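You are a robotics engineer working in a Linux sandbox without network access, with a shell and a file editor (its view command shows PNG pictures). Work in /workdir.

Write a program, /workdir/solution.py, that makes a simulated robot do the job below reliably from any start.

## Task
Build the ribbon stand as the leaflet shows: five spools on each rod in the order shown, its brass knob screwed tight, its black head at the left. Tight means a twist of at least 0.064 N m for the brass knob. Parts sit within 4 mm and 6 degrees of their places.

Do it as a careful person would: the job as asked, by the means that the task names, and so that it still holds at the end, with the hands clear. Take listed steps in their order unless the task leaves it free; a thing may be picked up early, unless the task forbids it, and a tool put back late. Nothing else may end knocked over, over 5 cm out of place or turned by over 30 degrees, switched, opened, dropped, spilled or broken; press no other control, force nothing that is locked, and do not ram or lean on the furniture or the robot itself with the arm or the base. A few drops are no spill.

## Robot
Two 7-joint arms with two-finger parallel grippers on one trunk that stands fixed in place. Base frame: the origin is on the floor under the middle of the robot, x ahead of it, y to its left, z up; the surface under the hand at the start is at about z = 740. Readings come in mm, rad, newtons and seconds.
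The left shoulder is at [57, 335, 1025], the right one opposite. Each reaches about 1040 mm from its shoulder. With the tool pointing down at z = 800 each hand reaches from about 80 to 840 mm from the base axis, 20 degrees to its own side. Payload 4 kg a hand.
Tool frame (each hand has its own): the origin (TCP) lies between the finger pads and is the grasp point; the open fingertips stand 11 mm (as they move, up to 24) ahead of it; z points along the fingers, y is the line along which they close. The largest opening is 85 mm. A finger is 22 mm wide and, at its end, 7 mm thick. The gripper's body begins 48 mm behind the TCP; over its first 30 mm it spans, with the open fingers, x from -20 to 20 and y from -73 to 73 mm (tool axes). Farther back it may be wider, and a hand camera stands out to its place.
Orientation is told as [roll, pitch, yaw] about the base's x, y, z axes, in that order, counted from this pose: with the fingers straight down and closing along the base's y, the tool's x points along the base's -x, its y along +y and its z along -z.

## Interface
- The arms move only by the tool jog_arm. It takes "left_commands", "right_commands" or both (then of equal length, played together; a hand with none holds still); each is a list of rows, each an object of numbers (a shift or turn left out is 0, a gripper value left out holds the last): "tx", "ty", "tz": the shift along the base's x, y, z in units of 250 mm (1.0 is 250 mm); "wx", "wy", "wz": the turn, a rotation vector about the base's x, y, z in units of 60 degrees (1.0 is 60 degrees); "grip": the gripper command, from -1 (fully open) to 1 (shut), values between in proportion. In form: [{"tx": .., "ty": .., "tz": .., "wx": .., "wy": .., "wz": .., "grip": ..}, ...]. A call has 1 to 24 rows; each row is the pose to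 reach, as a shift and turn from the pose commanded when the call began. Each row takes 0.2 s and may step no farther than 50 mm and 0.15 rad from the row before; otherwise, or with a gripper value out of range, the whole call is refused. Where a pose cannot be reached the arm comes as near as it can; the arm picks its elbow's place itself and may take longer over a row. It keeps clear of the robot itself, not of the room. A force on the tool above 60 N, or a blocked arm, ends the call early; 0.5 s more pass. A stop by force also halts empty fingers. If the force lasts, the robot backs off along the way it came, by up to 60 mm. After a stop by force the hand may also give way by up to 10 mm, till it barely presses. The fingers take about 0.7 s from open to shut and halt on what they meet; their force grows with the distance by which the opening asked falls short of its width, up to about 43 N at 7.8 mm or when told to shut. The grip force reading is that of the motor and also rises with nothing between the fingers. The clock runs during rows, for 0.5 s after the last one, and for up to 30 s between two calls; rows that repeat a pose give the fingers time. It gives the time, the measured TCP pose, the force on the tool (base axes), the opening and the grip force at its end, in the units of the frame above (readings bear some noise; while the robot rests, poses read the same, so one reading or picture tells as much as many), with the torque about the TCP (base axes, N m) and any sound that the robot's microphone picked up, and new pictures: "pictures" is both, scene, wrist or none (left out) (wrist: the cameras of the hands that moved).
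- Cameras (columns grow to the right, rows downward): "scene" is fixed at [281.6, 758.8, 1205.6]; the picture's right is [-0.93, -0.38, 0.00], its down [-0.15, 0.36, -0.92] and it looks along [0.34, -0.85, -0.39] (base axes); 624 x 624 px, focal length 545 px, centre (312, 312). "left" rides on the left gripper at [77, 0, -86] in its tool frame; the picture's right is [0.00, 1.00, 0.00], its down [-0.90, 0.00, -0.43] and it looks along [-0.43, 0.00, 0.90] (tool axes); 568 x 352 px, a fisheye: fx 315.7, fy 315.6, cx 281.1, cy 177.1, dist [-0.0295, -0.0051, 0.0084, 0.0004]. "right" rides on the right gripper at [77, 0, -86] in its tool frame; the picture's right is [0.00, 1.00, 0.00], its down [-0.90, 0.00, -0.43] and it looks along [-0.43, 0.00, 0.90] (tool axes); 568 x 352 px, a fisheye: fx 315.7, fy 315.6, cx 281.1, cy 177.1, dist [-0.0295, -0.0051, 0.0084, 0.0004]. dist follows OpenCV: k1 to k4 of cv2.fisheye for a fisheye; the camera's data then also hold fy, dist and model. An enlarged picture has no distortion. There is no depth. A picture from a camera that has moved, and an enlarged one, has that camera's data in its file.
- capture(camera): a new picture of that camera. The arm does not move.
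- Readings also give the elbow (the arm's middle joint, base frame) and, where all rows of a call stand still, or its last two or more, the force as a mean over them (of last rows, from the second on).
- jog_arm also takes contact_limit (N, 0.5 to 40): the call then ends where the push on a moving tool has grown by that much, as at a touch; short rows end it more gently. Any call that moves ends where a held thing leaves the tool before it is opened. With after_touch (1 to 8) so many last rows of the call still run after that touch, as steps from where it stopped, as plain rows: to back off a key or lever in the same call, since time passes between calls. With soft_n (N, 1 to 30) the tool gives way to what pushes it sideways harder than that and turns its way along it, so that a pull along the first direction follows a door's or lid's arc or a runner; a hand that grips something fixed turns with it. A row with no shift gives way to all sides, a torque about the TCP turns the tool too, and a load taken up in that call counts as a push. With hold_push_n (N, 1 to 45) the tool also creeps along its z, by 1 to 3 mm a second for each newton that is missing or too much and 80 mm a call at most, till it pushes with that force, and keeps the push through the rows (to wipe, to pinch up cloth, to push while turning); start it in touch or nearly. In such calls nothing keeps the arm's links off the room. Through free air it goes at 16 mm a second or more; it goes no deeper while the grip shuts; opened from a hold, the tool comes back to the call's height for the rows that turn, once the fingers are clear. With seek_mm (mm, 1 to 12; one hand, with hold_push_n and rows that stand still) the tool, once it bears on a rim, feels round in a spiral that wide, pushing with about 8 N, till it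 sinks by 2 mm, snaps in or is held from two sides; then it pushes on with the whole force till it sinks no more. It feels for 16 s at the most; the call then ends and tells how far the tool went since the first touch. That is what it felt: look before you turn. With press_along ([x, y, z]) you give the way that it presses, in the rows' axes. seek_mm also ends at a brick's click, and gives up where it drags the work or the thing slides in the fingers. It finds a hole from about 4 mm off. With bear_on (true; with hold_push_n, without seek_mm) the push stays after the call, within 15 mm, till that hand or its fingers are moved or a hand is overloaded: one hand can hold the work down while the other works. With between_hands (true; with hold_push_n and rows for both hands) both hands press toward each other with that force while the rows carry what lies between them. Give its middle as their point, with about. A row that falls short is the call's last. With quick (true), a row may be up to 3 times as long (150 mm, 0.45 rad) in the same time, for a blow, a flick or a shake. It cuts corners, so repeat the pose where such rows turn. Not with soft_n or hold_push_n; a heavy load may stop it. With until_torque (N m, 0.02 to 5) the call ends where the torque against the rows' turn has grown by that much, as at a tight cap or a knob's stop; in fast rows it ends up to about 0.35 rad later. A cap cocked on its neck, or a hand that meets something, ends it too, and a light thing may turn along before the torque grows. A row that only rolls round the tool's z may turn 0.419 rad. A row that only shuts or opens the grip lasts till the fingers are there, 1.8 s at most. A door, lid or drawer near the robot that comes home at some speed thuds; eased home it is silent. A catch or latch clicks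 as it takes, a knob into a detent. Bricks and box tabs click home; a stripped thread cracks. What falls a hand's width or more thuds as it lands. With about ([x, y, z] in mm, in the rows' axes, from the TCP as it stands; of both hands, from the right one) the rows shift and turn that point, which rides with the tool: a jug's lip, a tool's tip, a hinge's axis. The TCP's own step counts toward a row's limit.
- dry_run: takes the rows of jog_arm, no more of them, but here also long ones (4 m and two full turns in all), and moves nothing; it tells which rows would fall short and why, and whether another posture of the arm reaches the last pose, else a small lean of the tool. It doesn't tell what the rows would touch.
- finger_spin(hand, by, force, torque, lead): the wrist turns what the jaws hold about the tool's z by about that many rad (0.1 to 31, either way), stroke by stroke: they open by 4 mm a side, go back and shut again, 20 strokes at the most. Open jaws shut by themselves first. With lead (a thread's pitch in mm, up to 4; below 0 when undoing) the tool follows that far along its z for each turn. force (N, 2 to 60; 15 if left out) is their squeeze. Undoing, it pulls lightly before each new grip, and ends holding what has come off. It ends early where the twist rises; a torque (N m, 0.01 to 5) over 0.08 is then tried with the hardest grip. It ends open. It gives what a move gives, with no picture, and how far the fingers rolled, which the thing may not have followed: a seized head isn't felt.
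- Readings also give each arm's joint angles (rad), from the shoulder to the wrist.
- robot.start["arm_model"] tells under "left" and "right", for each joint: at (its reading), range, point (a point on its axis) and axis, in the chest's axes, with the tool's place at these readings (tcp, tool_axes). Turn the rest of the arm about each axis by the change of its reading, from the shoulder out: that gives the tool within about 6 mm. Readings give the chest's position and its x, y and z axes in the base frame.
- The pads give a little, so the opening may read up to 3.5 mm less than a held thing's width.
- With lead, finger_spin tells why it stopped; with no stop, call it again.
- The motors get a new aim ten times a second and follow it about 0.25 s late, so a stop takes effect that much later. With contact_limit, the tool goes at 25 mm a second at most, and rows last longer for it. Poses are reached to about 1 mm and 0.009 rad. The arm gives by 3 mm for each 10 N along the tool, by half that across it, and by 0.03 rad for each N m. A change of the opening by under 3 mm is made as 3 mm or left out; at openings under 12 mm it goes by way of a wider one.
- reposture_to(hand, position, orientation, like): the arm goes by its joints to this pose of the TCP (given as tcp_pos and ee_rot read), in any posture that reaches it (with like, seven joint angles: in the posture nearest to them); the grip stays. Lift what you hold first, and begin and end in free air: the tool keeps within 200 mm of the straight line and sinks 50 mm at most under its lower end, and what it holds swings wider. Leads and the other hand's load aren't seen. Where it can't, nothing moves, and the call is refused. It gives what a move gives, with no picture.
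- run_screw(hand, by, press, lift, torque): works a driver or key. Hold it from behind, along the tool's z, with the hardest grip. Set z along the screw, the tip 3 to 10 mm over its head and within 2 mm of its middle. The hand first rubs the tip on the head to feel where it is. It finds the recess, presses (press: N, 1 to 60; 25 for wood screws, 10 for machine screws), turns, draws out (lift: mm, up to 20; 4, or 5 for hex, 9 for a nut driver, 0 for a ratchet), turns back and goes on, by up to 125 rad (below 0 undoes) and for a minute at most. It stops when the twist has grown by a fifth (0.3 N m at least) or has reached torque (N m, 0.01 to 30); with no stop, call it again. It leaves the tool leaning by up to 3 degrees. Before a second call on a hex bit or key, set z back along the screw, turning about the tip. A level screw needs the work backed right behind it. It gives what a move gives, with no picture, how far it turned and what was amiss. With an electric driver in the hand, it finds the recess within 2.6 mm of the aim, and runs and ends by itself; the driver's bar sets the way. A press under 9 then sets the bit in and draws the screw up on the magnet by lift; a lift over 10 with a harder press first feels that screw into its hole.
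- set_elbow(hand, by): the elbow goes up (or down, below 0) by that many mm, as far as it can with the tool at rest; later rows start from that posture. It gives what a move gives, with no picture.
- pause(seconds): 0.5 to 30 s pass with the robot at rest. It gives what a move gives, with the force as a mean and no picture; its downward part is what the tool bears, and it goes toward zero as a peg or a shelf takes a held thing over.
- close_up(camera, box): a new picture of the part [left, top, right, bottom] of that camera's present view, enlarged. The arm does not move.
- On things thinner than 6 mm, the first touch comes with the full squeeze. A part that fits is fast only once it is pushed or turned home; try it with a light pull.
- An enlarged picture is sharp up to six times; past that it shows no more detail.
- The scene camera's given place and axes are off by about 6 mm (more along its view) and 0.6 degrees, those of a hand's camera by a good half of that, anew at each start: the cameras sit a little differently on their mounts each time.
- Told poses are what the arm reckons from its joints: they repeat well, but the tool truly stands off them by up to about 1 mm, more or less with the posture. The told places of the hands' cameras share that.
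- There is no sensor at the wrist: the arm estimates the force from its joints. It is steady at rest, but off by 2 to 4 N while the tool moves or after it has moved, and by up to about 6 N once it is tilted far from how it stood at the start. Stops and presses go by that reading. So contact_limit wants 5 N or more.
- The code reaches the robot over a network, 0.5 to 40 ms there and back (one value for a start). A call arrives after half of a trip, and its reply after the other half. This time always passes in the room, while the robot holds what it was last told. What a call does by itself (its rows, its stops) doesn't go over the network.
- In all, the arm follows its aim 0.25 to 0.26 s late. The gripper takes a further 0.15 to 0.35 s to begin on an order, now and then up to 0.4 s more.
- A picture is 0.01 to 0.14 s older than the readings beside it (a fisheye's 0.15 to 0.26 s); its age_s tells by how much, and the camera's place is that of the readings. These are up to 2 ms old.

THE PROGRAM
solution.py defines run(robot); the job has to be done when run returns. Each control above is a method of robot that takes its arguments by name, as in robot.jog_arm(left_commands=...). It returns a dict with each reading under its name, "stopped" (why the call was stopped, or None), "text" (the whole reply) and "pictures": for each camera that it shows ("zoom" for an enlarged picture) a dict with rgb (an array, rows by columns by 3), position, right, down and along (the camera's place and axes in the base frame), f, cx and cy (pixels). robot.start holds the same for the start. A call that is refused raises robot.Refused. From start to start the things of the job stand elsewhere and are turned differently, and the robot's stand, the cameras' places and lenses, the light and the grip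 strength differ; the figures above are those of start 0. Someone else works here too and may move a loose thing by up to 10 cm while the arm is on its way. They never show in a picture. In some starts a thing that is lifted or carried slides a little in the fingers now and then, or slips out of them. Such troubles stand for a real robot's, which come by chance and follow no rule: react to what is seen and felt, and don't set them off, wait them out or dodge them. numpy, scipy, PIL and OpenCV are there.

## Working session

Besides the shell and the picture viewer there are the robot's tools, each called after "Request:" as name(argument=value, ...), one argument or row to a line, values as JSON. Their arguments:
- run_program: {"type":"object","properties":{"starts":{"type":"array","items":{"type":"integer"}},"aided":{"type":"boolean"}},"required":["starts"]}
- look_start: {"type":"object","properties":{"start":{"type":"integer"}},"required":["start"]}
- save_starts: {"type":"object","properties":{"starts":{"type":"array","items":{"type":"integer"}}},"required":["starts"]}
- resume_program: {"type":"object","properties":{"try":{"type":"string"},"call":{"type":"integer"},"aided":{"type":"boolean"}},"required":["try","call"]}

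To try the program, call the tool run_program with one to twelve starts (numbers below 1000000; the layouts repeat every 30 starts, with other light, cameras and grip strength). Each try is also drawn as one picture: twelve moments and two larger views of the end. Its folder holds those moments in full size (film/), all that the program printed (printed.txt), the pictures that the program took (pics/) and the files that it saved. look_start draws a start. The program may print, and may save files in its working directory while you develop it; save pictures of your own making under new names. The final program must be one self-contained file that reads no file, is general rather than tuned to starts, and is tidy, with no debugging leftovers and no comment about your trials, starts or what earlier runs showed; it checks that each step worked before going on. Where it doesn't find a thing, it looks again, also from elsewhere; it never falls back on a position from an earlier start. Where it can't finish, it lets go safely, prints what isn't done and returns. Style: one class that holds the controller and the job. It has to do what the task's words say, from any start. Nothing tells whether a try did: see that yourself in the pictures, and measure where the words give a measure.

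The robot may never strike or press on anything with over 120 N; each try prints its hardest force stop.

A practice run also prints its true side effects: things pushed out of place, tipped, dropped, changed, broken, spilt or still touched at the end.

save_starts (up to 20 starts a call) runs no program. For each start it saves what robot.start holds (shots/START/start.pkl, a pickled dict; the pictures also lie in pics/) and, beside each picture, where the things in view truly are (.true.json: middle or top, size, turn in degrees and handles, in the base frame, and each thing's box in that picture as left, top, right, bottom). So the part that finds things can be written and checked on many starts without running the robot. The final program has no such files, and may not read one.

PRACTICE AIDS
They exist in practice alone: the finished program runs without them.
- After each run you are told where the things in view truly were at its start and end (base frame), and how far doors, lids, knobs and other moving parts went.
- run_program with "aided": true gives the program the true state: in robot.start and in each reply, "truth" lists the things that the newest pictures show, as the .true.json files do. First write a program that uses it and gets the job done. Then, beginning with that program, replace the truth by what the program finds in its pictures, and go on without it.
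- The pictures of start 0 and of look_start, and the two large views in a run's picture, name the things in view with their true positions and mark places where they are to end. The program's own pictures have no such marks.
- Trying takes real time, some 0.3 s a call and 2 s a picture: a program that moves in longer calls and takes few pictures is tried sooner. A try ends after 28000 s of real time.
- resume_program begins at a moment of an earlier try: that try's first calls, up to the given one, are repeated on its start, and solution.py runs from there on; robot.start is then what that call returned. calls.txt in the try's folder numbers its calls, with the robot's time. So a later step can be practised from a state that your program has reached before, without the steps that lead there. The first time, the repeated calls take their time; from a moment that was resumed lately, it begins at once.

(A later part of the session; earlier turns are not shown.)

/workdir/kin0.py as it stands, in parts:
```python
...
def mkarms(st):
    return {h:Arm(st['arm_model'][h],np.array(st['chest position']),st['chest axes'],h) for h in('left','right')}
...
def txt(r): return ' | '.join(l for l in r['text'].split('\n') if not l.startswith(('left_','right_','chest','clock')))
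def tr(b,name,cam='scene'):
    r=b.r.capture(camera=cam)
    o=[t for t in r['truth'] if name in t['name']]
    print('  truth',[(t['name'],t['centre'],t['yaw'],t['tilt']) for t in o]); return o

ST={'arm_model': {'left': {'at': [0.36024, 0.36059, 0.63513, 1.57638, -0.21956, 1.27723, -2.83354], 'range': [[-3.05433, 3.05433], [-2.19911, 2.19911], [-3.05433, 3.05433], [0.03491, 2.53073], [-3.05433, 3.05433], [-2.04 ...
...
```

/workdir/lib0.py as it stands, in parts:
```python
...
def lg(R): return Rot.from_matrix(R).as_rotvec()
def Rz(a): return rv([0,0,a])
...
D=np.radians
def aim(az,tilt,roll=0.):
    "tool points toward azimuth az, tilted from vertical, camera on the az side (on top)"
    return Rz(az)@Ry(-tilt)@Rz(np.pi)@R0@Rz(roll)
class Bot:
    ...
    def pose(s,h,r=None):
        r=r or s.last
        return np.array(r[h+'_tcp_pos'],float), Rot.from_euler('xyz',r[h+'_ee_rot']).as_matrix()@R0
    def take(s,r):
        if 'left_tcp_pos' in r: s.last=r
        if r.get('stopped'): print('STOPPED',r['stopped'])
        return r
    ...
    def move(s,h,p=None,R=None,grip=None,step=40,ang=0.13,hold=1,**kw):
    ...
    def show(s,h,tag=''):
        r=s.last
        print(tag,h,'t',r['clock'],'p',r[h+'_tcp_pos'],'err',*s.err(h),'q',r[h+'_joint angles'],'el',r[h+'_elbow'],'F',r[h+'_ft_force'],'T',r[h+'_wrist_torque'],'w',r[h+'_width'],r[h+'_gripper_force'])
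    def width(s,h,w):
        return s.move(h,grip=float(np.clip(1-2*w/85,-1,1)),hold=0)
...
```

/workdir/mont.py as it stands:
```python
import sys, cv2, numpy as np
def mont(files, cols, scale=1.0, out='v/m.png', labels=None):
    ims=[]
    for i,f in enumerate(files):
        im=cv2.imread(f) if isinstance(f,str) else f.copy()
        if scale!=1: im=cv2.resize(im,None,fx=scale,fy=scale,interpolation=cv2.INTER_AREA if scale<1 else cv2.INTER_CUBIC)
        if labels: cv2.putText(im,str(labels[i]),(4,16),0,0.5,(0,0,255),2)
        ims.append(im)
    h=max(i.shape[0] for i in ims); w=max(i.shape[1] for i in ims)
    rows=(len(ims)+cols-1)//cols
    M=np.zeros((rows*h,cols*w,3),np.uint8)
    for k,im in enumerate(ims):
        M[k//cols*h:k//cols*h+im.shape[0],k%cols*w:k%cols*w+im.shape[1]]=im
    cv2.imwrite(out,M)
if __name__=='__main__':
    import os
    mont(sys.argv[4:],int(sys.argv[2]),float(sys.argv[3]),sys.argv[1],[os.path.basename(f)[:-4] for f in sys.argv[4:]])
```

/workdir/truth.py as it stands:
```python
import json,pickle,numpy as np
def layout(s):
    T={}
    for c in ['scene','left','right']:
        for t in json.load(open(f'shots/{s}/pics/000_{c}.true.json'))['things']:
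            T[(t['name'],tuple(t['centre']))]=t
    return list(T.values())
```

View /workdir/start0/pics/000_scene.png

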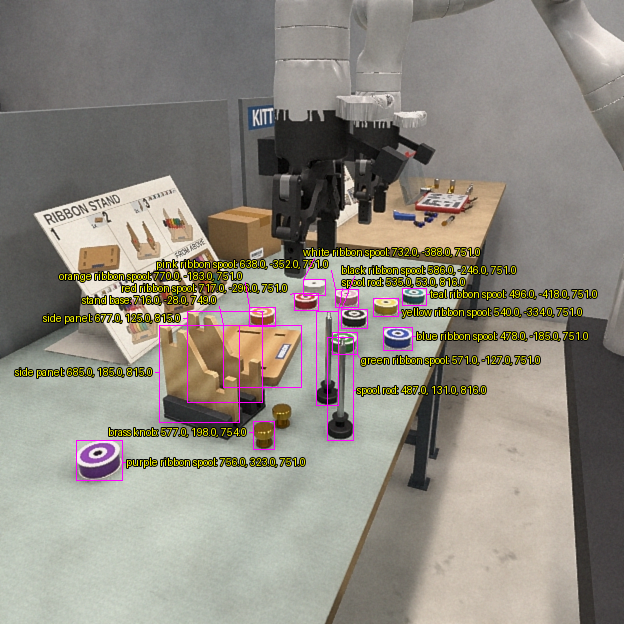

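```bash
cd /workdir && cat e3.py e4.py e7.py && python3 -c "
from truth import *
for t in layout(0): print(t)
" && python3 -c "import matplotlib; print(matplotlib.__version__)"
```

```text
def run(robot):
    b=Bot(robot); b.arms=mkarms(robot.start); t0=time.time()
    L,Rr='left','right'
    repost(b,Rr,[480,-160,900],aim(D(80),D(65)))
    a=D(-63+90); y=np.array([np.cos(a),np.sin(a),0]); g=np.array([702,174,761+92.])+15*y; R=aim(a,D(15))
    repost(b,L,g+[0,0,110],R)
    b.width(L,30); b.show(L)
    b.cap(L,'pre'); b.zoom(L,[108,0,460,352],'prez')
    b.move(L,g,R,step=25); b.show(L); settle(b,L,1)
    b.width(L,0); b.show(L,'gripped')
    b.zat('scene',g,110,'grip')
    b.move(L,g+[0,0,60],step=20); b.show(L,'lifted')
    b.move(L,g+[0,0,110],step=40)
    b.cap(L,'held')
    a=D(-93+90); y=np.array([np.cos(a),np.sin(a),0]); x=np.array([y[1],-y[0],0]); R=aim(a,D(15))
    g=np.array([487,22,758+92.])+15*y+67*x
    b.move(L,g+[0,0,130],R); b.move(L,g+[0,0,22],hold=2); b.show(L,'hover'); settle(b,L,2)
    b.cap(L,'hov'); b.zoom(L,[180,0,380,200],'hovz'); b.cap(Rr,'side'); b.zat(Rr,g-[0,0,60]-15*y,90,'sidez'); b.zat(Rr,g-[0,0,85]-50*y,25,'tab')
    tr(b,'panel'); tr(b,'base')
    r=b.move(L,g+[0,0,-2],step=3,contact_limit=8); b.show(L,'down'); print(txt(r),b.pose(L)[0]-g)
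    tr(b,'panel'); tr(b,'base')
    b.zat(Rr,g-[0,0,60]-15*y,90,'sidez2')
    print('real',time.time()-t0)
def run(robot):
    b=Bot(robot); b.arms=mkarms(robot.start); t0=time.time()
    L,Rr='left','right'
    b.move(L,[400,500,1050])
    repost(b,Rr,[650,-200,950],aim(D(20),D(42)))
    rod=np.array([500,209,740.]); Rt=aim(D(45),D(42)); ut=np.array([np.cos(D(45)),np.sin(D(45)),0])
    for k,(c,xy) in enumerate([('red',(730,-230)),('orange',(710,-120)),('yellow',(494,-285)),('green',(571,-149)),('teal',(403,-270))]):
        az=D(25); R=aim(az,D(42)); u=np.array([np.cos(az),np.sin(az),0]); g=np.array([*xy,765.])-4*u
        b.move(Rr,g+[0,0,150],R,grip=1-2*70/85,step=48,hold=0)
        b.move(Rr,g+[0,0,50],R,step=48,hold=2)
        if k<1: b.cap(Rr,'pre')
        b.move(Rr,g,R,step=25); b.show(Rr,'at')
        b.width(Rr,0); b.show(Rr,'grip')
        b.move(Rr,g+[0,0,170],step=40,hold=0)
        t=rod-4*ut+[0,0,152+25+6]
        b.move(Rr,t+[0,0,10],Rt,step=48,hold=0); b.move(Rr,t,hold=2); b.show(Rr,'over')
        if k<2: b.zoom(Rr,[181,152,381,352],'over%d'%k); tr(b,c)
        r=b.move(Rr,rod-4*ut+[0,0,30+22*k+25+3],step=10); b.show(Rr,'down')
        if k<2: b.zat('scene',rod+[0,0,100],110,'down%d'%k)
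        b.width(Rr,70)
        b.move(Rr,b.cmd[Rr][0]-50*ut+[0,0,40],step=30,hold=0); b.move(Rr,[*b.cmd[Rr][0][:2],940],step=48,hold=0)
        print('real',time.time()-t0)
    b.move(Rr,[450,-200,1000],step=48)
    tr(b,'spool');b.zat('scene',rod+[0,0,80],90,'five')
    print('real',time.time()-t0)
def rows(b,h,seq,**kw):
    "seq of (dz, roll, grip)"
    z=b.cmd[h][1][:,2]; out=[]
    for dz,a,g in seq:
        d=dict(zip(('wx','wy','wz'),(float(x) for x in z*a/(np.pi/3)))); d['tz']=dz/250
        if g is not None: d['grip']=g
        out.append(d)
    r=b.take(b.r.jog_arm(**{h+'_commands':out},**kw))
    b.cmd[h]=(b.cmd[h][0]+[0,0,seq[-1][0]],b.cmd[h][1]@Rz(seq[-1][1])); return r
def run(robot):
    b=Bot(robot)
    b.arms=mkarms(ST); t0=time.time()
    L,Rr='left','right'
    OP=1-2*38/85
    b.cmd[L]=(b.cmd[L][0],aim(0,0))
    rows(b,L,[(0,0,OP)]+[(0,-2.4*k/11,None) for k in range(1,12)]+[(0,-2.4,1)]); b.show(L,'back')
    A=5.3
    for k in range(10):
        n=[22,22,14,14][k%4]; d=5 if k<8 else 8
        rows(b,L,[(-d,0,None)]+[(-d-A*i/n/6.283,A*i/n,None) for i in range(1,n+1)]); b.show(L,'fw%d'%n)
        if k in(0,3,5,7,8,9): trk(b)
        adv=A/6.283 if k<8 else 0
        n=[21,21,14,14][k%4]
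        rows(b,L,[(d+A/6.283-adv,0,None),(d+A/6.283-adv,0,OP)]+[(d+A/6.283-adv,-A*i/n,None) for i in range(1,n+1)]+[(d+A/6.283-adv,-A,1)]); b.show(L,'bk')
    print('real',time.time()-t0)
    b.zat(Rr,[500,209,890],35,'k2')
{'name': 'stand base', 'centre': [716.0, -28.0, 749.0], 'size': [190.0, 150.0, 18.0], 'yaw': -80.0, 'tilt': 0, 'foot_top_z': [740.0, 758.0], 'box': [278, 182, 421, 291]}
{'name': 'side panel', 'centre': [685.0, 185.0, 815.0], 'size': [9.0, 128.0, 139.0], 'yaw': -97.0, 'tilt': 0, 'foot_top_z': [746.0, 885.0], 'box': [476, 183, 532, 311]}
{'name': 'side panel', 'centre': [677.0, 125.0, 815.0], 'size': [9.0, 128.0, 139.0], 'yaw': -97.0, 'tilt': 0, 'foot_top_z': [746.0, 885.0], 'box': [437, 181, 502, 301]}
{'name': 'spool rod', 'centre': [535.0, 53.0, 816.0], 'size': [38.0, 38.0, 152.0], 'yaw': -79.0, 'tilt': 0, 'foot_top_z': [740.0, 892.0], 'box': [413, 100, 497, 167]}
{'name': 'red ribbon spool', 'centre': [717.0, -296.0, 751.0], 'size': [54.0, 54.0, 22.0], 'yaw': 94.0, 'tilt': 0, 'foot_top_z': [740.0, 762.0], 'box': [168, 222, 188, 261]}
{'name': 'orange ribbon spool', 'centre': [770.0, -183.0, 751.0], 'size': [54.0, 54.0, 22.0], 'yaw': -104.0, 'tilt': 0, 'foot_top_z': [740.0, 762.0], 'box': [227, 254, 265, 290]}
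{'name': 'yellow ribbon spool', 'centre': [540.0, -334.0, 751.0], 'size': [54.0, 54.0, 22.0], 'yaw': -88.0, 'tilt': 0, 'foot_top_z': [740.0, 762.0], 'box': [96, 100, 143, 149]}
{'name': 'green ribbon spool', 'centre': [571.0, -127.0, 751.0], 'size': [54.0, 54.0, 22.0], 'yaw': -73.0, 'tilt': 0, 'foot_top_z': [740.0, 762.0], 'box': [261, 119, 309, 169]}
{'name': 'teal ribbon spool', 'centre': [496.0, -418.0, 751.0], 'size': [54.0, 54.0, 22.0], 'yaw': 79.0, 'tilt': 0, 'foot_top_z': [740.0, 762.0], 'box': [43, 73, 87, 122]}
{'name': 'spool rod', 'centre': [487.0, 131.0, 816.0], 'size': [38.0, 38.0, 152.0], 'yaw': -101.0, 'tilt': 0, 'foot_top_z': [740.0, 892.0], 'box': [467, 69, 561, 122]}
{'name': 'black ribbon spool', 'centre': [586.0, -246.0, 751.0], 'size': [54.0, 54.0, 22.0], 'yaw': -65.0, 'tilt': 0, 'foot_top_z': [740.0, 762.0], 'box': [163, 133, 210, 181]}
{'name': 'blue ribbon spool', 'centre': [478.0, -185.0, 751.0], 'size': [54.0, 54.0, 22.0], 'yaw': -131.0, 'tilt': 0, 'foot_top_z': [740.0, 762.0], 'box': [203, 40, 258, 91]}
{'name': 'purple ribbon spool', 'centre': [756.0, 323.0, 751.0], 'size': [54.0, 54.0, 22.0], 'yaw': -103.0, 'tilt': 0, 'foot_top_z': [740.0, 762.0], 'box': [512, 228, 538, 261]}
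{'name': 'pink ribbon spool', 'centre': [638.0, -352.0, 751.0], 'size': [54.0, 54.0, 22.0], 'yaw': 89.0, 'tilt': 0, 'foot_top_z': [740.0, 762.0], 'box': [101, 172, 142, 215]}
{'name': 'white ribbon spool', 'centre': [732.0, -388.0, 751.0], 'size': [54.0, 54.0, 22.0], 'yaw': -37.0, 'tilt': 0, 'foot_top_z': [740.0, 762.0], 'box': [98, 227, 133, 265]}
{'name': 'brass knob', 'centre': [577.0, 198.0, 754.0], 'size': [28.0, 28.0, 28.0], 'yaw': 92.0, 'tilt': 0, 'foot_top_z': [740.0, 768.0], 'box': [497, 143, 520, 167]}Traceback (most recent call last):
  File "<string>", line 1, in <module>
    import matplotlib; print(matplotlib.__version__)
    ^^^^^^^^^^^^^^^^^
ModuleNotFoundError: No module named 'matplotlib'
```

```bash
cd /workdir && cat > plotl.py <<'E'
import numpy as np, cv2, sys
from truth import layout
from mont import mont
COL=dict(red=(0,0,255),orange=(0,140,255),yellow=(0,230,230),green=(0,180,0),teal=(160,160,0),black=(0,0,0),blue=(255,0,0),purple=(160,0,130),pink=(200,150,255),white=(230,230,230))
def draw(s,k=0.42):
    im=np.full((int(660*k),int(1200*k),3),190,np.uint8)
    f=lambda x,y:(int((600-y)*k),int((960-x)*k))
    for t in layout(s):
        x,y,_=t['centre']; n=t['name']; a=np.radians(t['yaw']); ex=np.array([np.cos(a),np.sin(a)]); ey=np.array([-ex[1],ex[0]]); c=np.array([x,y])
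        if 'ribbon spool' in n: cv2.circle(im,f(x,y),int(27*k),COL[n.split()[0]],-1)
        elif 'rod' in n: cv2.circle(im,f(x,y),int(19*k),(60,60,60),2); cv2.circle(im,f(x,y),2,(60,60,60),2)
        elif 'knob' in n: cv2.circle(im,f(x,y),int(14*k),(20,130,170),-1)
        else:
            w,h=t['size'][:2]
            P=np.array([f(*(c+ex*w/2*i+ey*h/2*j)) for i,j in[(1,1),(1,-1),(-1,-1),(-1,1)]]); cv2.polylines(im,[P],True,(30,70,130),2)
            if 'base' in n:
                cv2.line(im,f(*(c-30*ex-62*ey)),f(*(c+30*ex-62*ey)),(255,0,0),3)
            if 'panel' in n: cv2.circle(im,f(*(c+64*ey)),3,(0,0,255),-1)
    cv2.putText(im,str(s),(4,16),0,0.6,(0,0,255),2); cv2.rectangle(im,(0,0),im.shape[1::-1],(0,0,0))
    return im
if __name__=='__main__':
    mont([draw(s) for s in range(20)],4,out='v/m.png')
E
python3 plotl.py
```

```text
(no output)
```

View /workdir/v/m.png

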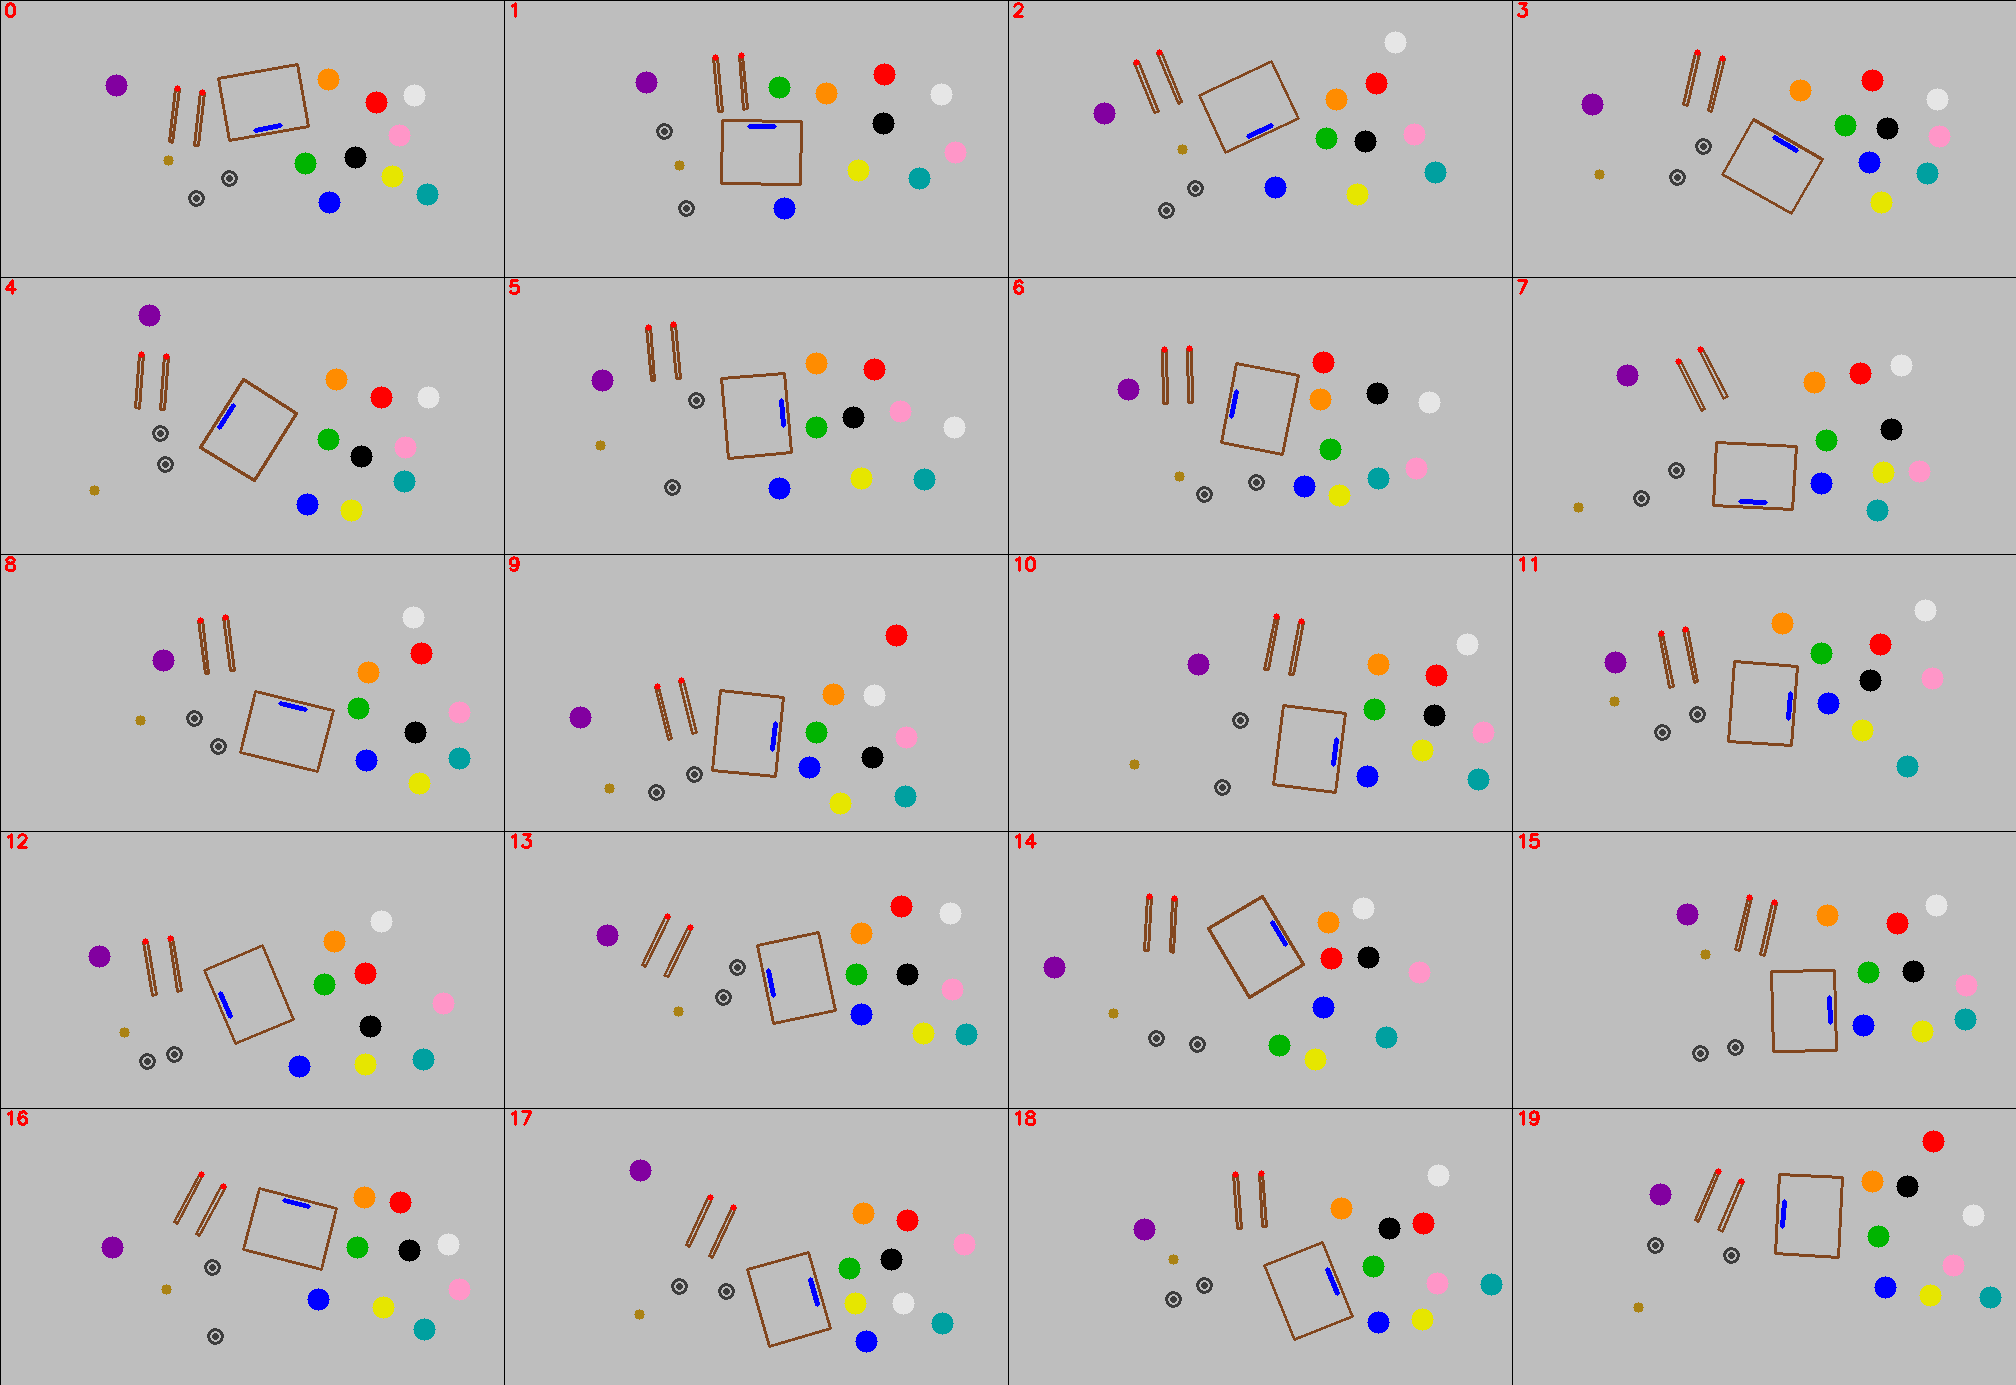

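```bash
cd /workdir && ls runs runs/005* runs/006* runs/007* | head -120; ls pics v
```

```text
runs:
002_start1
003_start3
004_start3
005_start3
006_start3
007_start7
008_start7
009_start7
010_start7
011_start7
012_start7
013_start7
014_start7
015_start7

runs/005_start3:
base0.pkl
base0.png
calls.txt
film
film.png
hand.pkl
hand.png
hand2.pkl
hand2.png
l0.pkl
l0.png
panel0.pkl
panel0.png
pics
printed.txt
r0.pkl
r0.png
s0.pkl
s0.png
solution.py
test.pkl
test.png

runs/006_start3:
calls.txt
film
film.png
l0.pkl
l0.png
l1.pkl
l1.png
panel0.pkl
panel0.png
pics
printed.txt
rod0.pkl
rod0.png
rodhead.pkl
rodhead.png
rodtip.pkl
rodtip.png
solution.py

runs/007_start7:
calls.txt
film
film.png
grip.pkl
grip.png
held.pkl
held.png
hov.pkl
hov.png
hovz.pkl
hovz.png
pics
pre.pkl
pre.png
prez.pkl
prez.png
printed.txt
side.pkl
side.png
sidez.pkl
sidez.png
sidez2.pkl
sidez2.png
solution.py
tab.pkl
tab.png
pics:

v:
m.png
```

```bash
cd /workdir && python3 mont.py v/m.png 3 1 runs/005_start3/l0.png runs/005_start3/r0.png runs/005_start3/base0.png runs/006_start3/l0.png runs/006_start3/panel0.png runs/006_start3/rod0.png runs/007_start7/pre.png runs/007_start7/prez.png runs/007_start7/hov.png
```

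```text
(no output)
```

View /workdir/v/m.png

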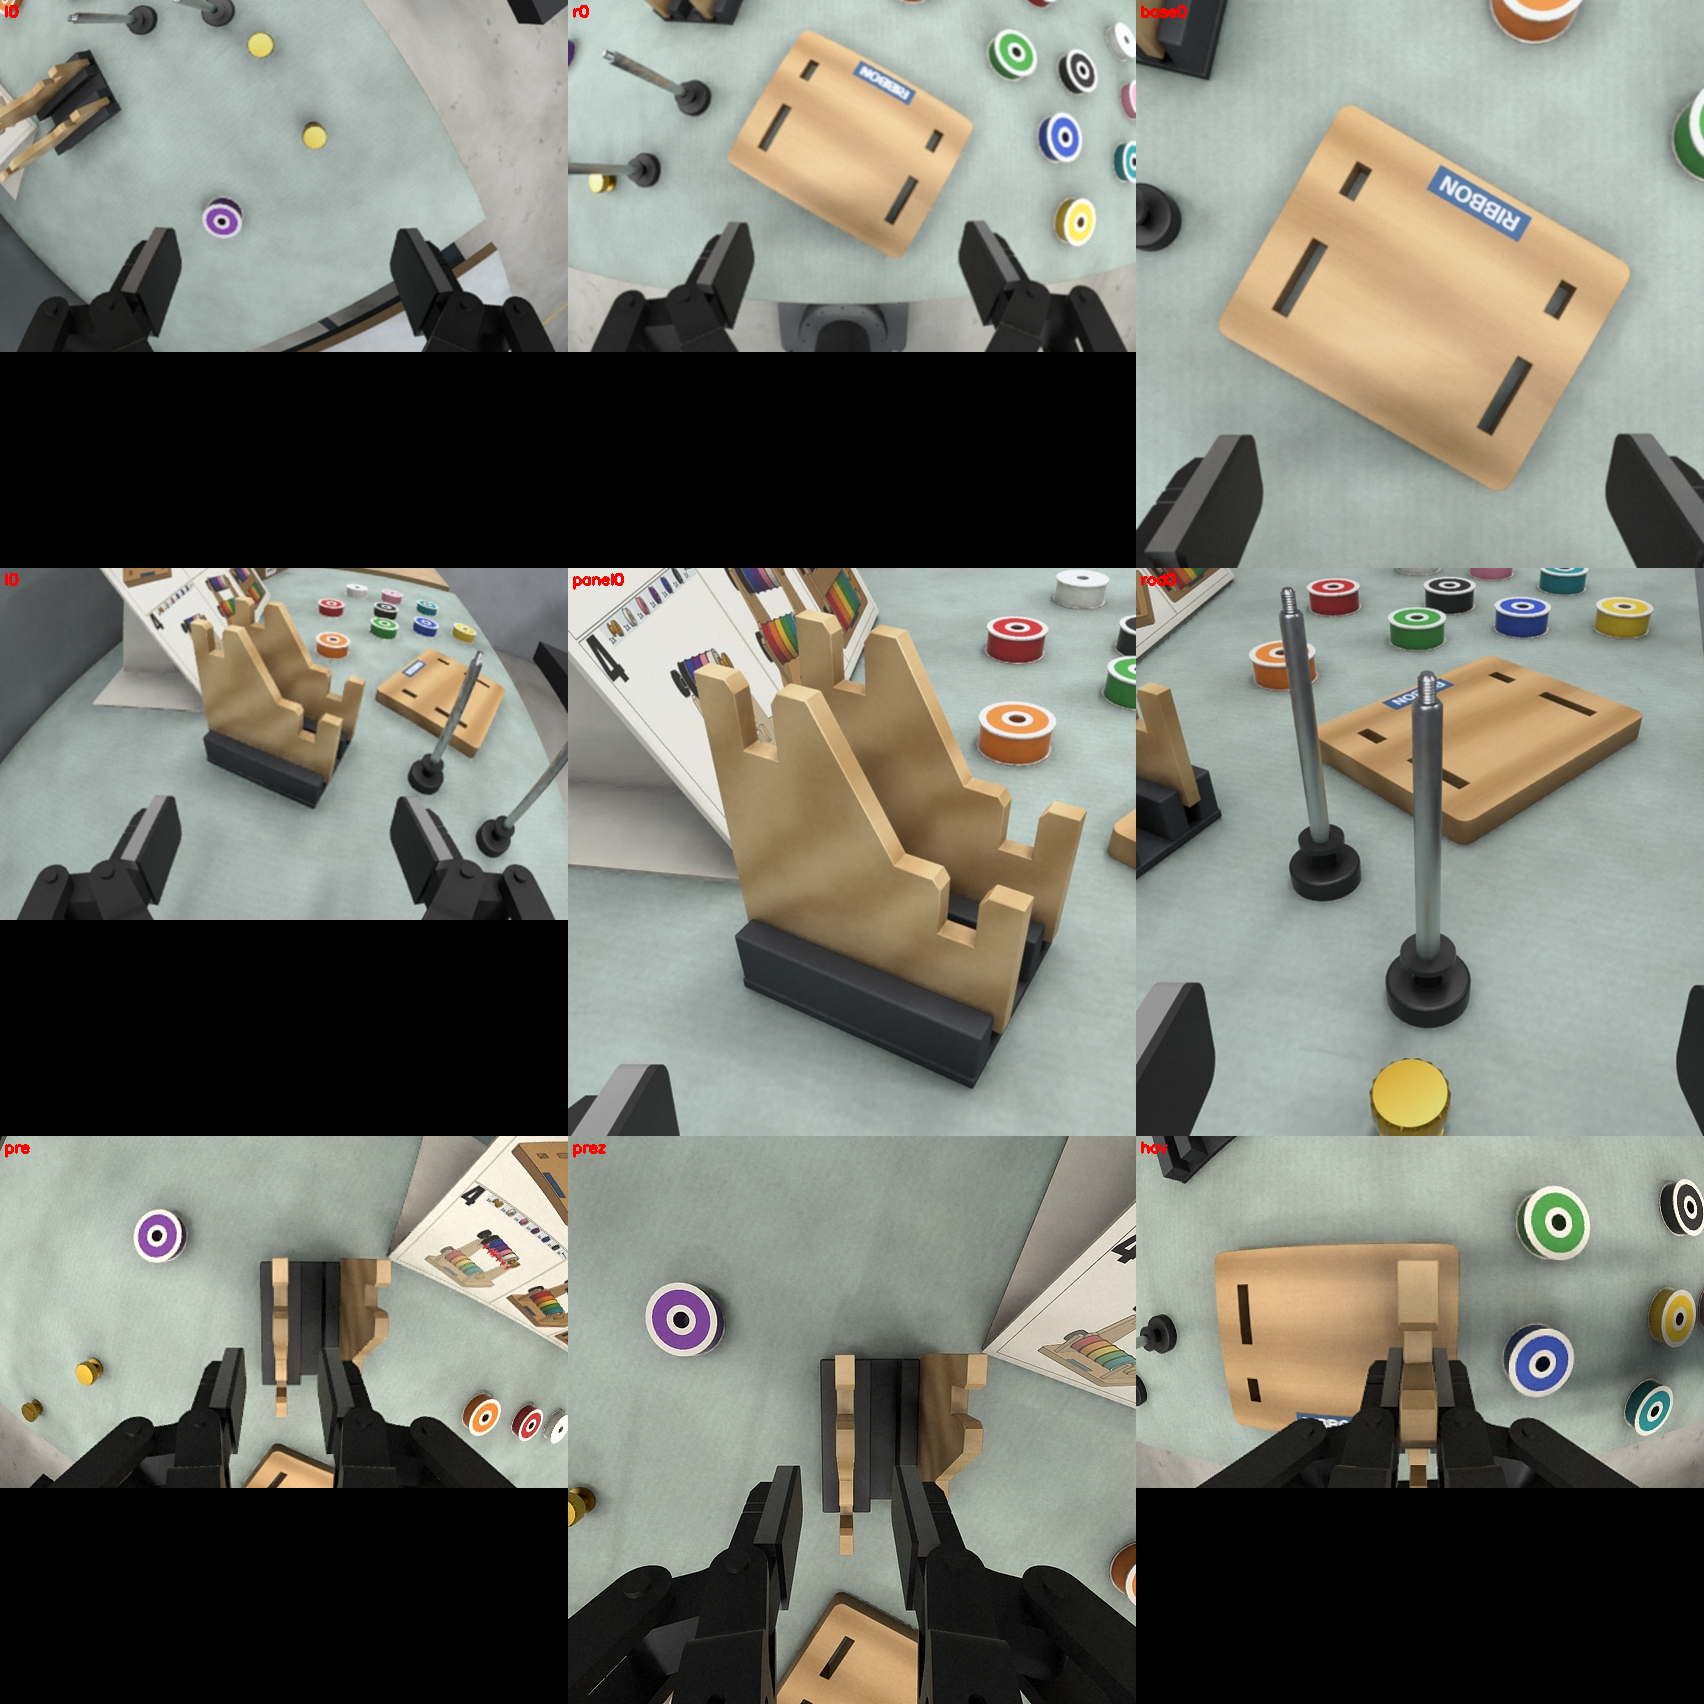

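```bash
cd /workdir && python3 mont.py v/m.png 4 0.8 $(for i in $(seq 0 19); do echo shots/$i/pics/000_right.png; done)
```

```text
(no output)
```

View /workdir/v/m.png

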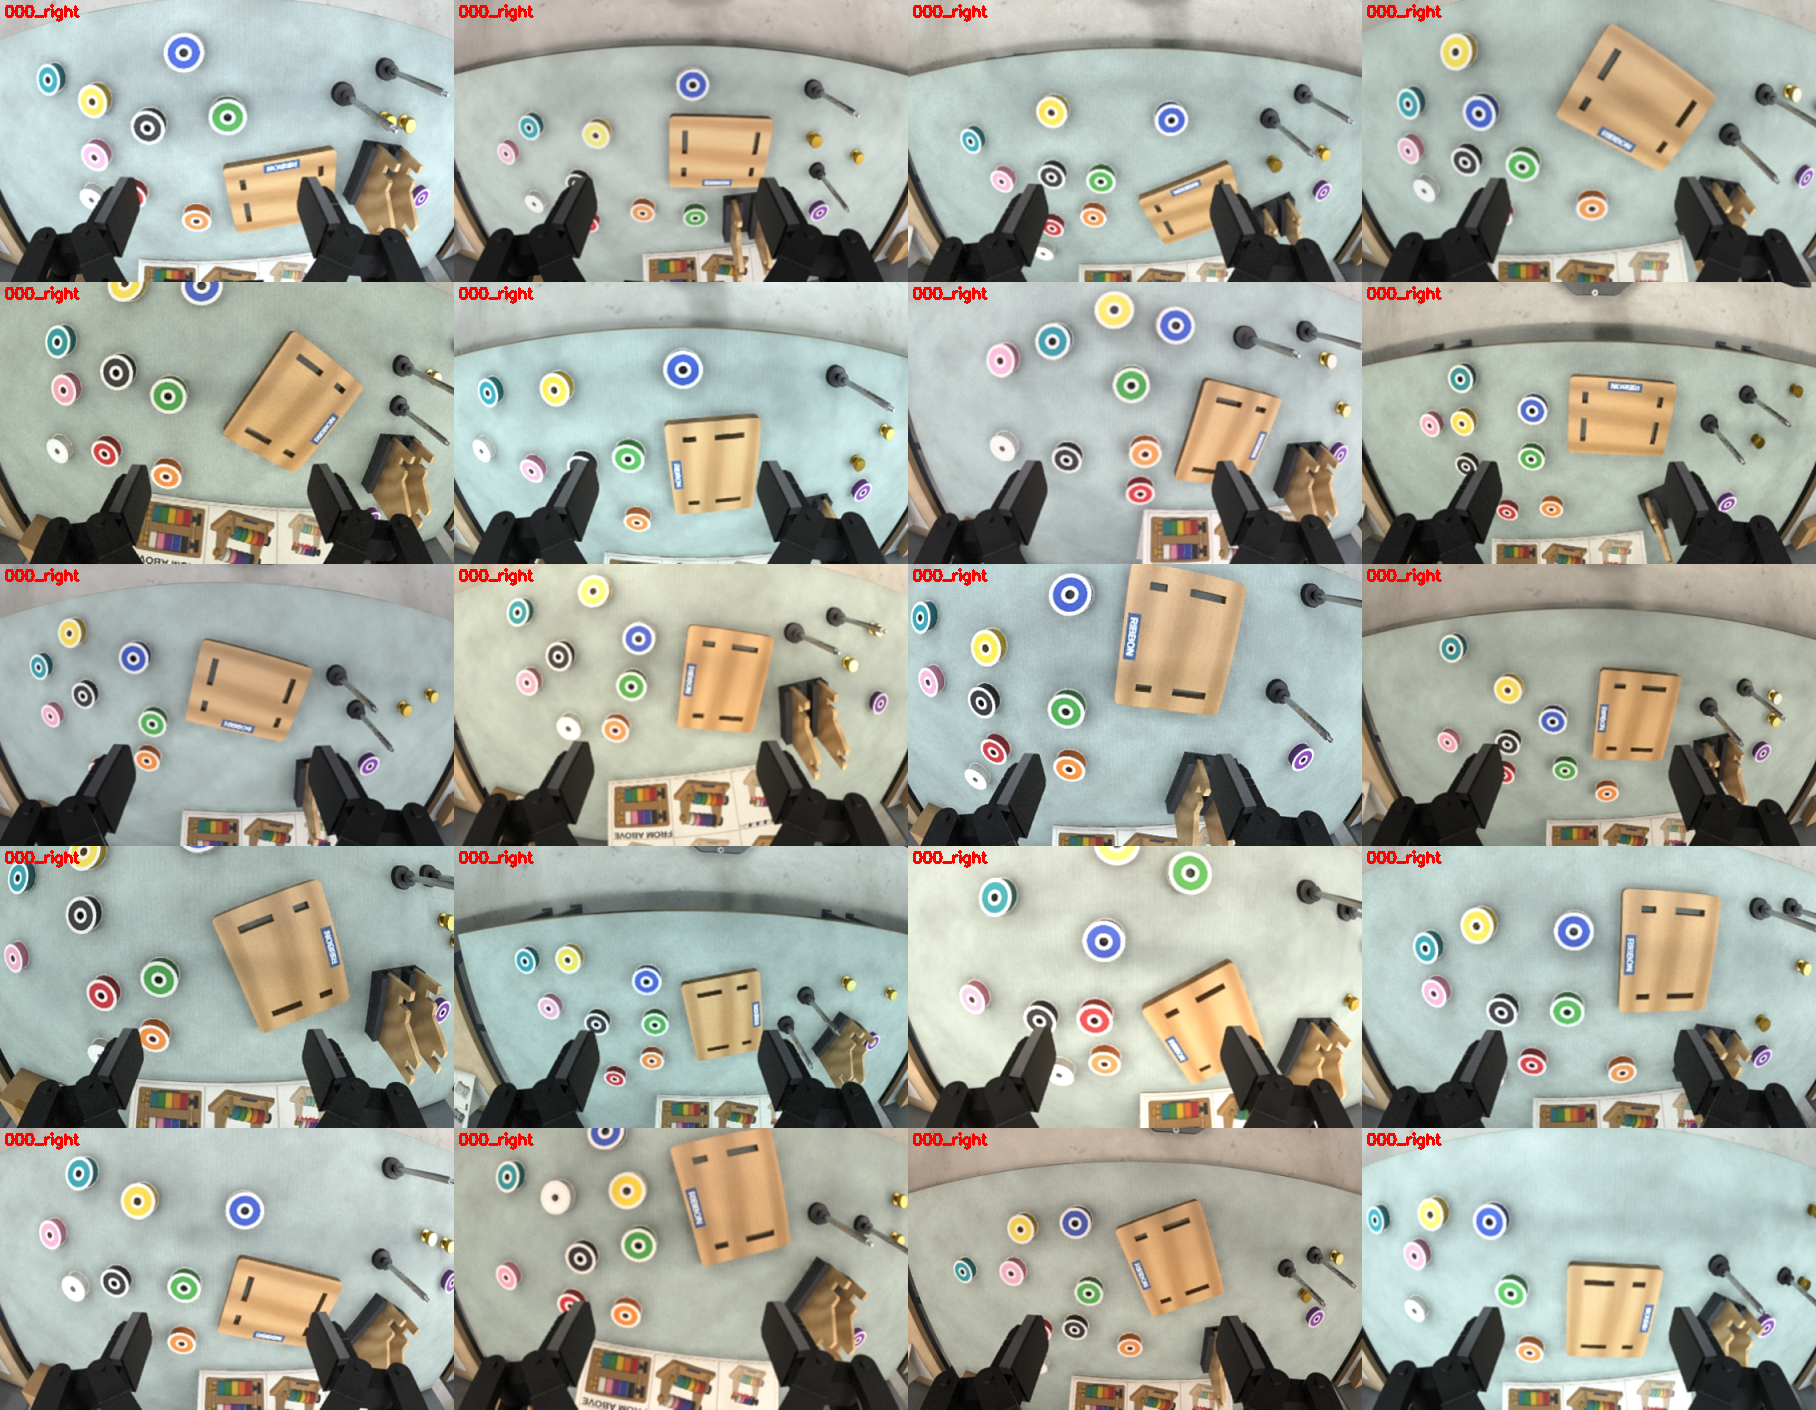

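```bash
cd /workdir && cat runs/007_start7/calls.txt | cut -c1-200; cat runs/007_start7/printed.txt | cut -c1-330; python3 -c "
from truth import *
for s in range(20):
    L=layout(s); print(s,set(t['foot_top_z'][0] for t in L), [ (t['centre'][:2],t['yaw']) for t in L if 'base' in t['name'] or 'panel' in t['name']])
"
```

```text
1 5.0 s reposture_to
2 11.7 s reposture_to
3 13.6 s jog_arm
4 13.6 s capture
5 13.7 s close_up
6 15.4 s jog_arm
7 16.3 s jog_arm
8 17.4 s jog_arm
9 17.4 s close_up
10 18.7 s jog_arm
11 19.8 s jog_arm
12 19.8 s capture
13 22.3 s jog_arm
14 23.8 s jog_arm
15 24.7 s jog_arm
16 25.6 s jog_arm
17 25.6 s capture
18 25.6 s close_up
19 25.7 s capture
20 25.7 s close_up
21 25.7 s close_up
22 25.8 s capture
23 25.8 s capture
24 28.1 s jog_arm
25 28.1 s capture
26 28.1 s capture
27 28.1 s close_up
ik [-1.04  1.41 -1.38  2.04  0.46  0.43  1.19] 0.001
repost right t 5.0 p [480.3, -160.2, 900.1] err [ 0.3 -0.2  0.1] [-0.003  0.001 -0.004] q [-1.035, 1.393, -1.372, 2.046, 0.438, 0.426, 1.203] el [261.9, -691.0, 1104.9] F [-0.9, 0.3, -0.2] T [0.08, -0.3, -0.43] w 85.2 0.0
ik [ 0.39  0.8   0.19  0.95  0.04  1.2  -0.75] 0.0006
repost left t 11.7 p [715.4, 180.6, 962.2] err [ 0.  -0.2 -0.8] [0.002 0.001 0.004] q [0.386, 0.806, 0.192, 0.944, 0.04, 1.208, -0.75] el [344.0, 220.0, 1314.9] F [-0.8, 0.2, 2.4] T [-0.21, 0.05, 0.07] w 85.2 0.2
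 left t 13.6 p [715.4, 180.7, 962.7] err [ 0.  -0.1 -0.3] [ 0.    -0.     0.003] q [0.386, 0.806, 0.192, 0.944, 0.04, 1.206, -0.75] el [343.9, 220.9, 1315.2] F [-0.7, 0.0, 2.4] T [-0.15, 0.08, 0.04] w 29.5 0.1
 left t 15.4 p [715.3, 180.7, 852.9] err [-0.1 -0.1 -0.1] [ 0.    -0.     0.003] q [0.394, 0.899, 0.192, 1.121, 0.038, 0.941, -0.784] el [366.9, 208.0, 1286.0] F [-1.4, -0.5, 2.1] T [-0.01, -0.06, 0.05] w 29.5 0.1
settle left t 16.3 p [715.3, 180.8, 853.0] err [-0.1 -0.   0. ] [ 0.    -0.    -0.006] q [0.393, 0.897, 0.188, 1.124, 0.04, 0.937, -0.775] el [367.0, 209.0, 1286.0] F [-1.6, -0.6, 2.1] T [-0.01, -0.04, 0.01] w 29.5 0.0
gripped left t 17.4 p [715.3, 180.9, 853.1] err [-0.1  0.1  0.1] [ 0.    -0.    -0.006] q [0.393, 0.897, 0.188, 1.124, 0.04, 0.937, -0.775] el [367.0, 209.0, 1286.0] F [-1.7, -0.8, 2.2] T [0.05, -0.05, 0.03] w 9.2 24.7
lifted left t 18.7 p [715.1, 181.0, 913.2] err [-0.3  0.2  0.2] [ 0.    -0.    -0.006] q [0.389, 0.838, 0.19, 1.044, 0.04, 1.075, -0.757] el [352.0, 216.0, 1306.1] F [-1.3, -0.3, 0.0] T [-0.06, -0.1, -0.02] w 9.2 24.8
hover left t 23.8 p [498.0, -45.6, 871.8] err [-0.5  0.1 -0.2] [-0.004  0.004 -0.006] q [0.84, 0.667, 0.072, 1.531, 0.182, 0.759, -0.85] el [237.9, 139.0, 1355.1] F [-0.2, -0.1, -0.6] T [-0.15, 0.05, 0.12] w 8.8 24.1
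settle left t 24.7 p [499.3, -46.1, 872.5] err [ 0.8 -0.4  0.5] [ 0.002 -0.003  0.002] q [0.852, 0.668, 0.082, 1.525, 0.187, 0.763, -0.866] el [236.0, 137.0, 1355.0] F [-0.7, 0.6, -0.7] T [-0.34, -0.01, 0.04] w 8.8 25.1
settle left t 25.6 p [497.6, -45.5, 871.5] err [-0.9  0.2 -0.5] [ 0.002 -0.003  0.002] q [0.853, 0.667, 0.082, 1.532, 0.188, 0.757, -0.869] el [234.9, 137.1, 1354.9] F [-0.4, 0.1, -0.2] T [-0.23, 0.09, 0.1] w 8.8 24.4
  truth [('side panel', [483.0, -45.0, 834.0], -93.0, 0), ('side panel', [730.0, 121.0, 815.0], -63.0, 0)]
  truth [('stand base', [487.0, 22.0, 749.0], -93.0, 0)]
down left t 28.1 p [498.1, -45.4, 848.1] err [-0.4  0.3  0.1] [ 0.002 -0.003  0.002] q [0.857, 0.702, 0.089, 1.555, 0.192, 0.702, -0.88] el [241.9, 128.1, 1346.0] F [-0.7, 1.2, 0.9] T [-0.02, 0.13, 0.13] w 8.8 24.6
left joints allow a turn about the tool's z of: [4.538, -3.142] [-0.37293395  0.29321817 -1.9       ]
  truth [('side panel', [483.0, -45.0, 811.0], -93.0, 0), ('side panel', [730.0, 121.0, 815.0], -63.0, 0)]
  truth [('stand base', [487.0, 22.0, 749.0], -93.0, 0)]
real 50.6842520236969
0 {746.0, 740.0} [([716.0, -28.0], -80.0), ([685.0, 185.0], -97.0), ([677.0, 125.0], -97.0)]
1 {746.0, 740.0} [([597.0, -13.0], 89.0), ([759.0, 90.0], -85.0), ([764.0, 30.0], -85.0)]
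2 {746.0, 740.0} [([705.0, 27.0], -65.0), ([752.0, 270.0], -68.0), ([775.0, 215.0], -68.0)]
3 {746.0, 740.0} [([563.0, -20.0], 60.0), ([772.0, 173.0], -103.0), ([758.0, 114.0], -103.0)]
4 {746.0, 740.0} [([595.0, 8.0], 148.0), ([712.0, 268.0], -94.0), ([708.0, 208.0], -94.0)]
5 {746.0, 740.0} [([630.0, -1.0], 5.0), ([777.0, 251.0], -85.0), ([782.0, 191.0], -85.0)]
6 {746.0, 740.0} [([646.0, 1.0], 169.0), ([723.0, 226.0], -89.0), ([725.0, 166.0], -89.0)]
7 {746.0, 740.0} [([487.0, 22.0], -93.0), ([702.0, 174.0], -63.0), ([730.0, 121.0], -63.0)]
8 {746.0, 740.0} [([537.0, -83.0], 76.0), ([739.0, 115.0], -83.0), ([746.0, 55.0], -83.0)]
9 {746.0, 740.0} [([532.0, 19.0], -6.0), ([582.0, 220.0], -76.0), ([596.0, 162.0], -76.0)]
10 {746.0, 740.0} [([496.0, -118.0], -7.0), ([748.0, -28.0], -101.0), ([736.0, -87.0], -101.0)]
11 {746.0, 740.0} [([603.0, 2.0], -4.0), ([707.0, 233.0], -79.0), ([718.0, 174.0], -79.0)]
12 {746.0, 740.0} [([570.0, 7.0], -157.0), ([633.0, 243.0], -81.0), ([642.0, 183.0], -81.0)]
13 {746.0, 740.0} [([611.0, -96.0], -168.0), ([698.0, 239.0], -116.0), ([672.0, 185.0], -116.0)]
14 {746.0, 740.0} [([684.0, 9.0], 31.0), ([740.0, 266.0], -93.0), ([736.0, 206.0], -93.0)]
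15 {746.0, 740.0} [([532.0, -95.0], 1.0), ([740.0, 48.0], -103.0), ([727.0, -11.0], -103.0)]
16 {746.0, 740.0} [([672.0, -91.0], 76.0), ([744.0, 151.0], -118.0), ([716.0, 98.0], -118.0)]
17 {746.0, 740.0} [([505.0, -78.0], 16.0), ([690.0, 135.0], -115.0), ([665.0, 80.0], -115.0)]
18 {746.0, 740.0} [([524.0, -115.0], 22.0), ([737.0, 53.0], -86.0), ([741.0, -7.0], -86.0)]
19 {746.0, 740.0} [([704.0, -108.0], 177.0), ([751.0, 134.0], -113.0), ([727.0, 79.0], -113.0)]
```

```bash
cd /workdir && cat > e9.py <<'E'
def run(robot):
    b=Bot(robot); b.arms=mkarms(ST); t0=time.time()
    L,Rr='left','right'
    a=D(-93+90); y=np.array([np.cos(a),np.sin(a),0]); x=np.array([y[1],-y[0],0]); R=aim(a,D(15))
    g=np.array([487,22,758+92.])+15*y+67*x
    b.cmd[L]=(g+[0,0,22],R)
    r=robot.dry_run(left_commands=[dict(tx=2.0)]); print('DRY',{k:v for k,v in r.items() if k!='pictures'})
    r=robot.dry_run(left_commands=[dict(tz=0.4)]); print('DRY',r['text'])
    r=robot.dry_run(left_commands=[dict(wz=2.5),dict(wz=5.0)]); print('DRY',r['text'])
    def rel():
        p,RR=b.pose(L); d=p-g; tab=p+RR@R.T@(-15*y-[0,0,108])-(g-15*y-[0,0,108])
        return 'tcp %.1f %.1f %.1f tab %.1f %.1f yaw %.3f F %s'%(d@x,d@y,d[2],tab@x,tab@y,lg(RR@R.T)[2],b.last['left_ft_force'])
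    for dx,dy in [(1,0),(-1,0),(2,0),(-2,0),(3,0),(0,1),(0,-1),(0,2),(0,-2),(0,3),(0,-3)]:
        o=g+dx*x+dy*y
        b.move(L,o+[0,0,20],hold=1); s=rel()
        b.move(L,o+[0,0,11],step=3,hold=1); print(dx,dy,s,'->',rel())
        b.move(L,o+[0,0,20],hold=0)
    tr(b,'panel'); tr(b,'base')
    for dx,dy in [(2,2),(-2.5,-1),(1,-3)]:
        o=g+dx*x+dy*y
        b.move(L,o+[0,0,20],hold=1); b.move(L,o+[0,0,17],hold=1)
        r=b.take(robot.jog_arm(left_commands=[{}]*4,hold_push_n=8,seek_mm=5,press_along=[0,0,-1])); print('seek',dx,dy,r['clock'],rel(),txt(r))
        b.cmd[L]=b.pose(L)
        b.move(L,b.pose(L)[0]+[0,0,0],hold=1); print('  after',rel())
        b.move(L,np.r_[b.pose(L)[0][:2],g[2]+24],hold=0,step=10); b.cmd[L]=b.pose(L); b.move(L,g+[0,0,24],R)
        tr(b,'panel'); tr(b,'base')
    # drag and turn the base by the panel
    b.move(L,g+[0,0,20],hold=1); b.move(L,g+[0,0,1],step=4,contact_limit=8); print(rel())
    c=np.array([487,22,0.]); p0,Ra=b.cmd[L]
    for k in range(1,5):
        T=Rz(D(12*k)); b.move(L,c+T@(p0-c)+[15*k,0,0],T@Ra,step=8,ang=.06,hold=0); b.show(L,'drag')
    tr(b,'panel'); tr(b,'base')
    b.width(L,30); b.move(L,b.cmd[L][0]+[0,0,100])
    print('real',time.time()-t0)
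E
cat lib0.py kin0.py e9.py > solution.py
```

```text
(no output)
```

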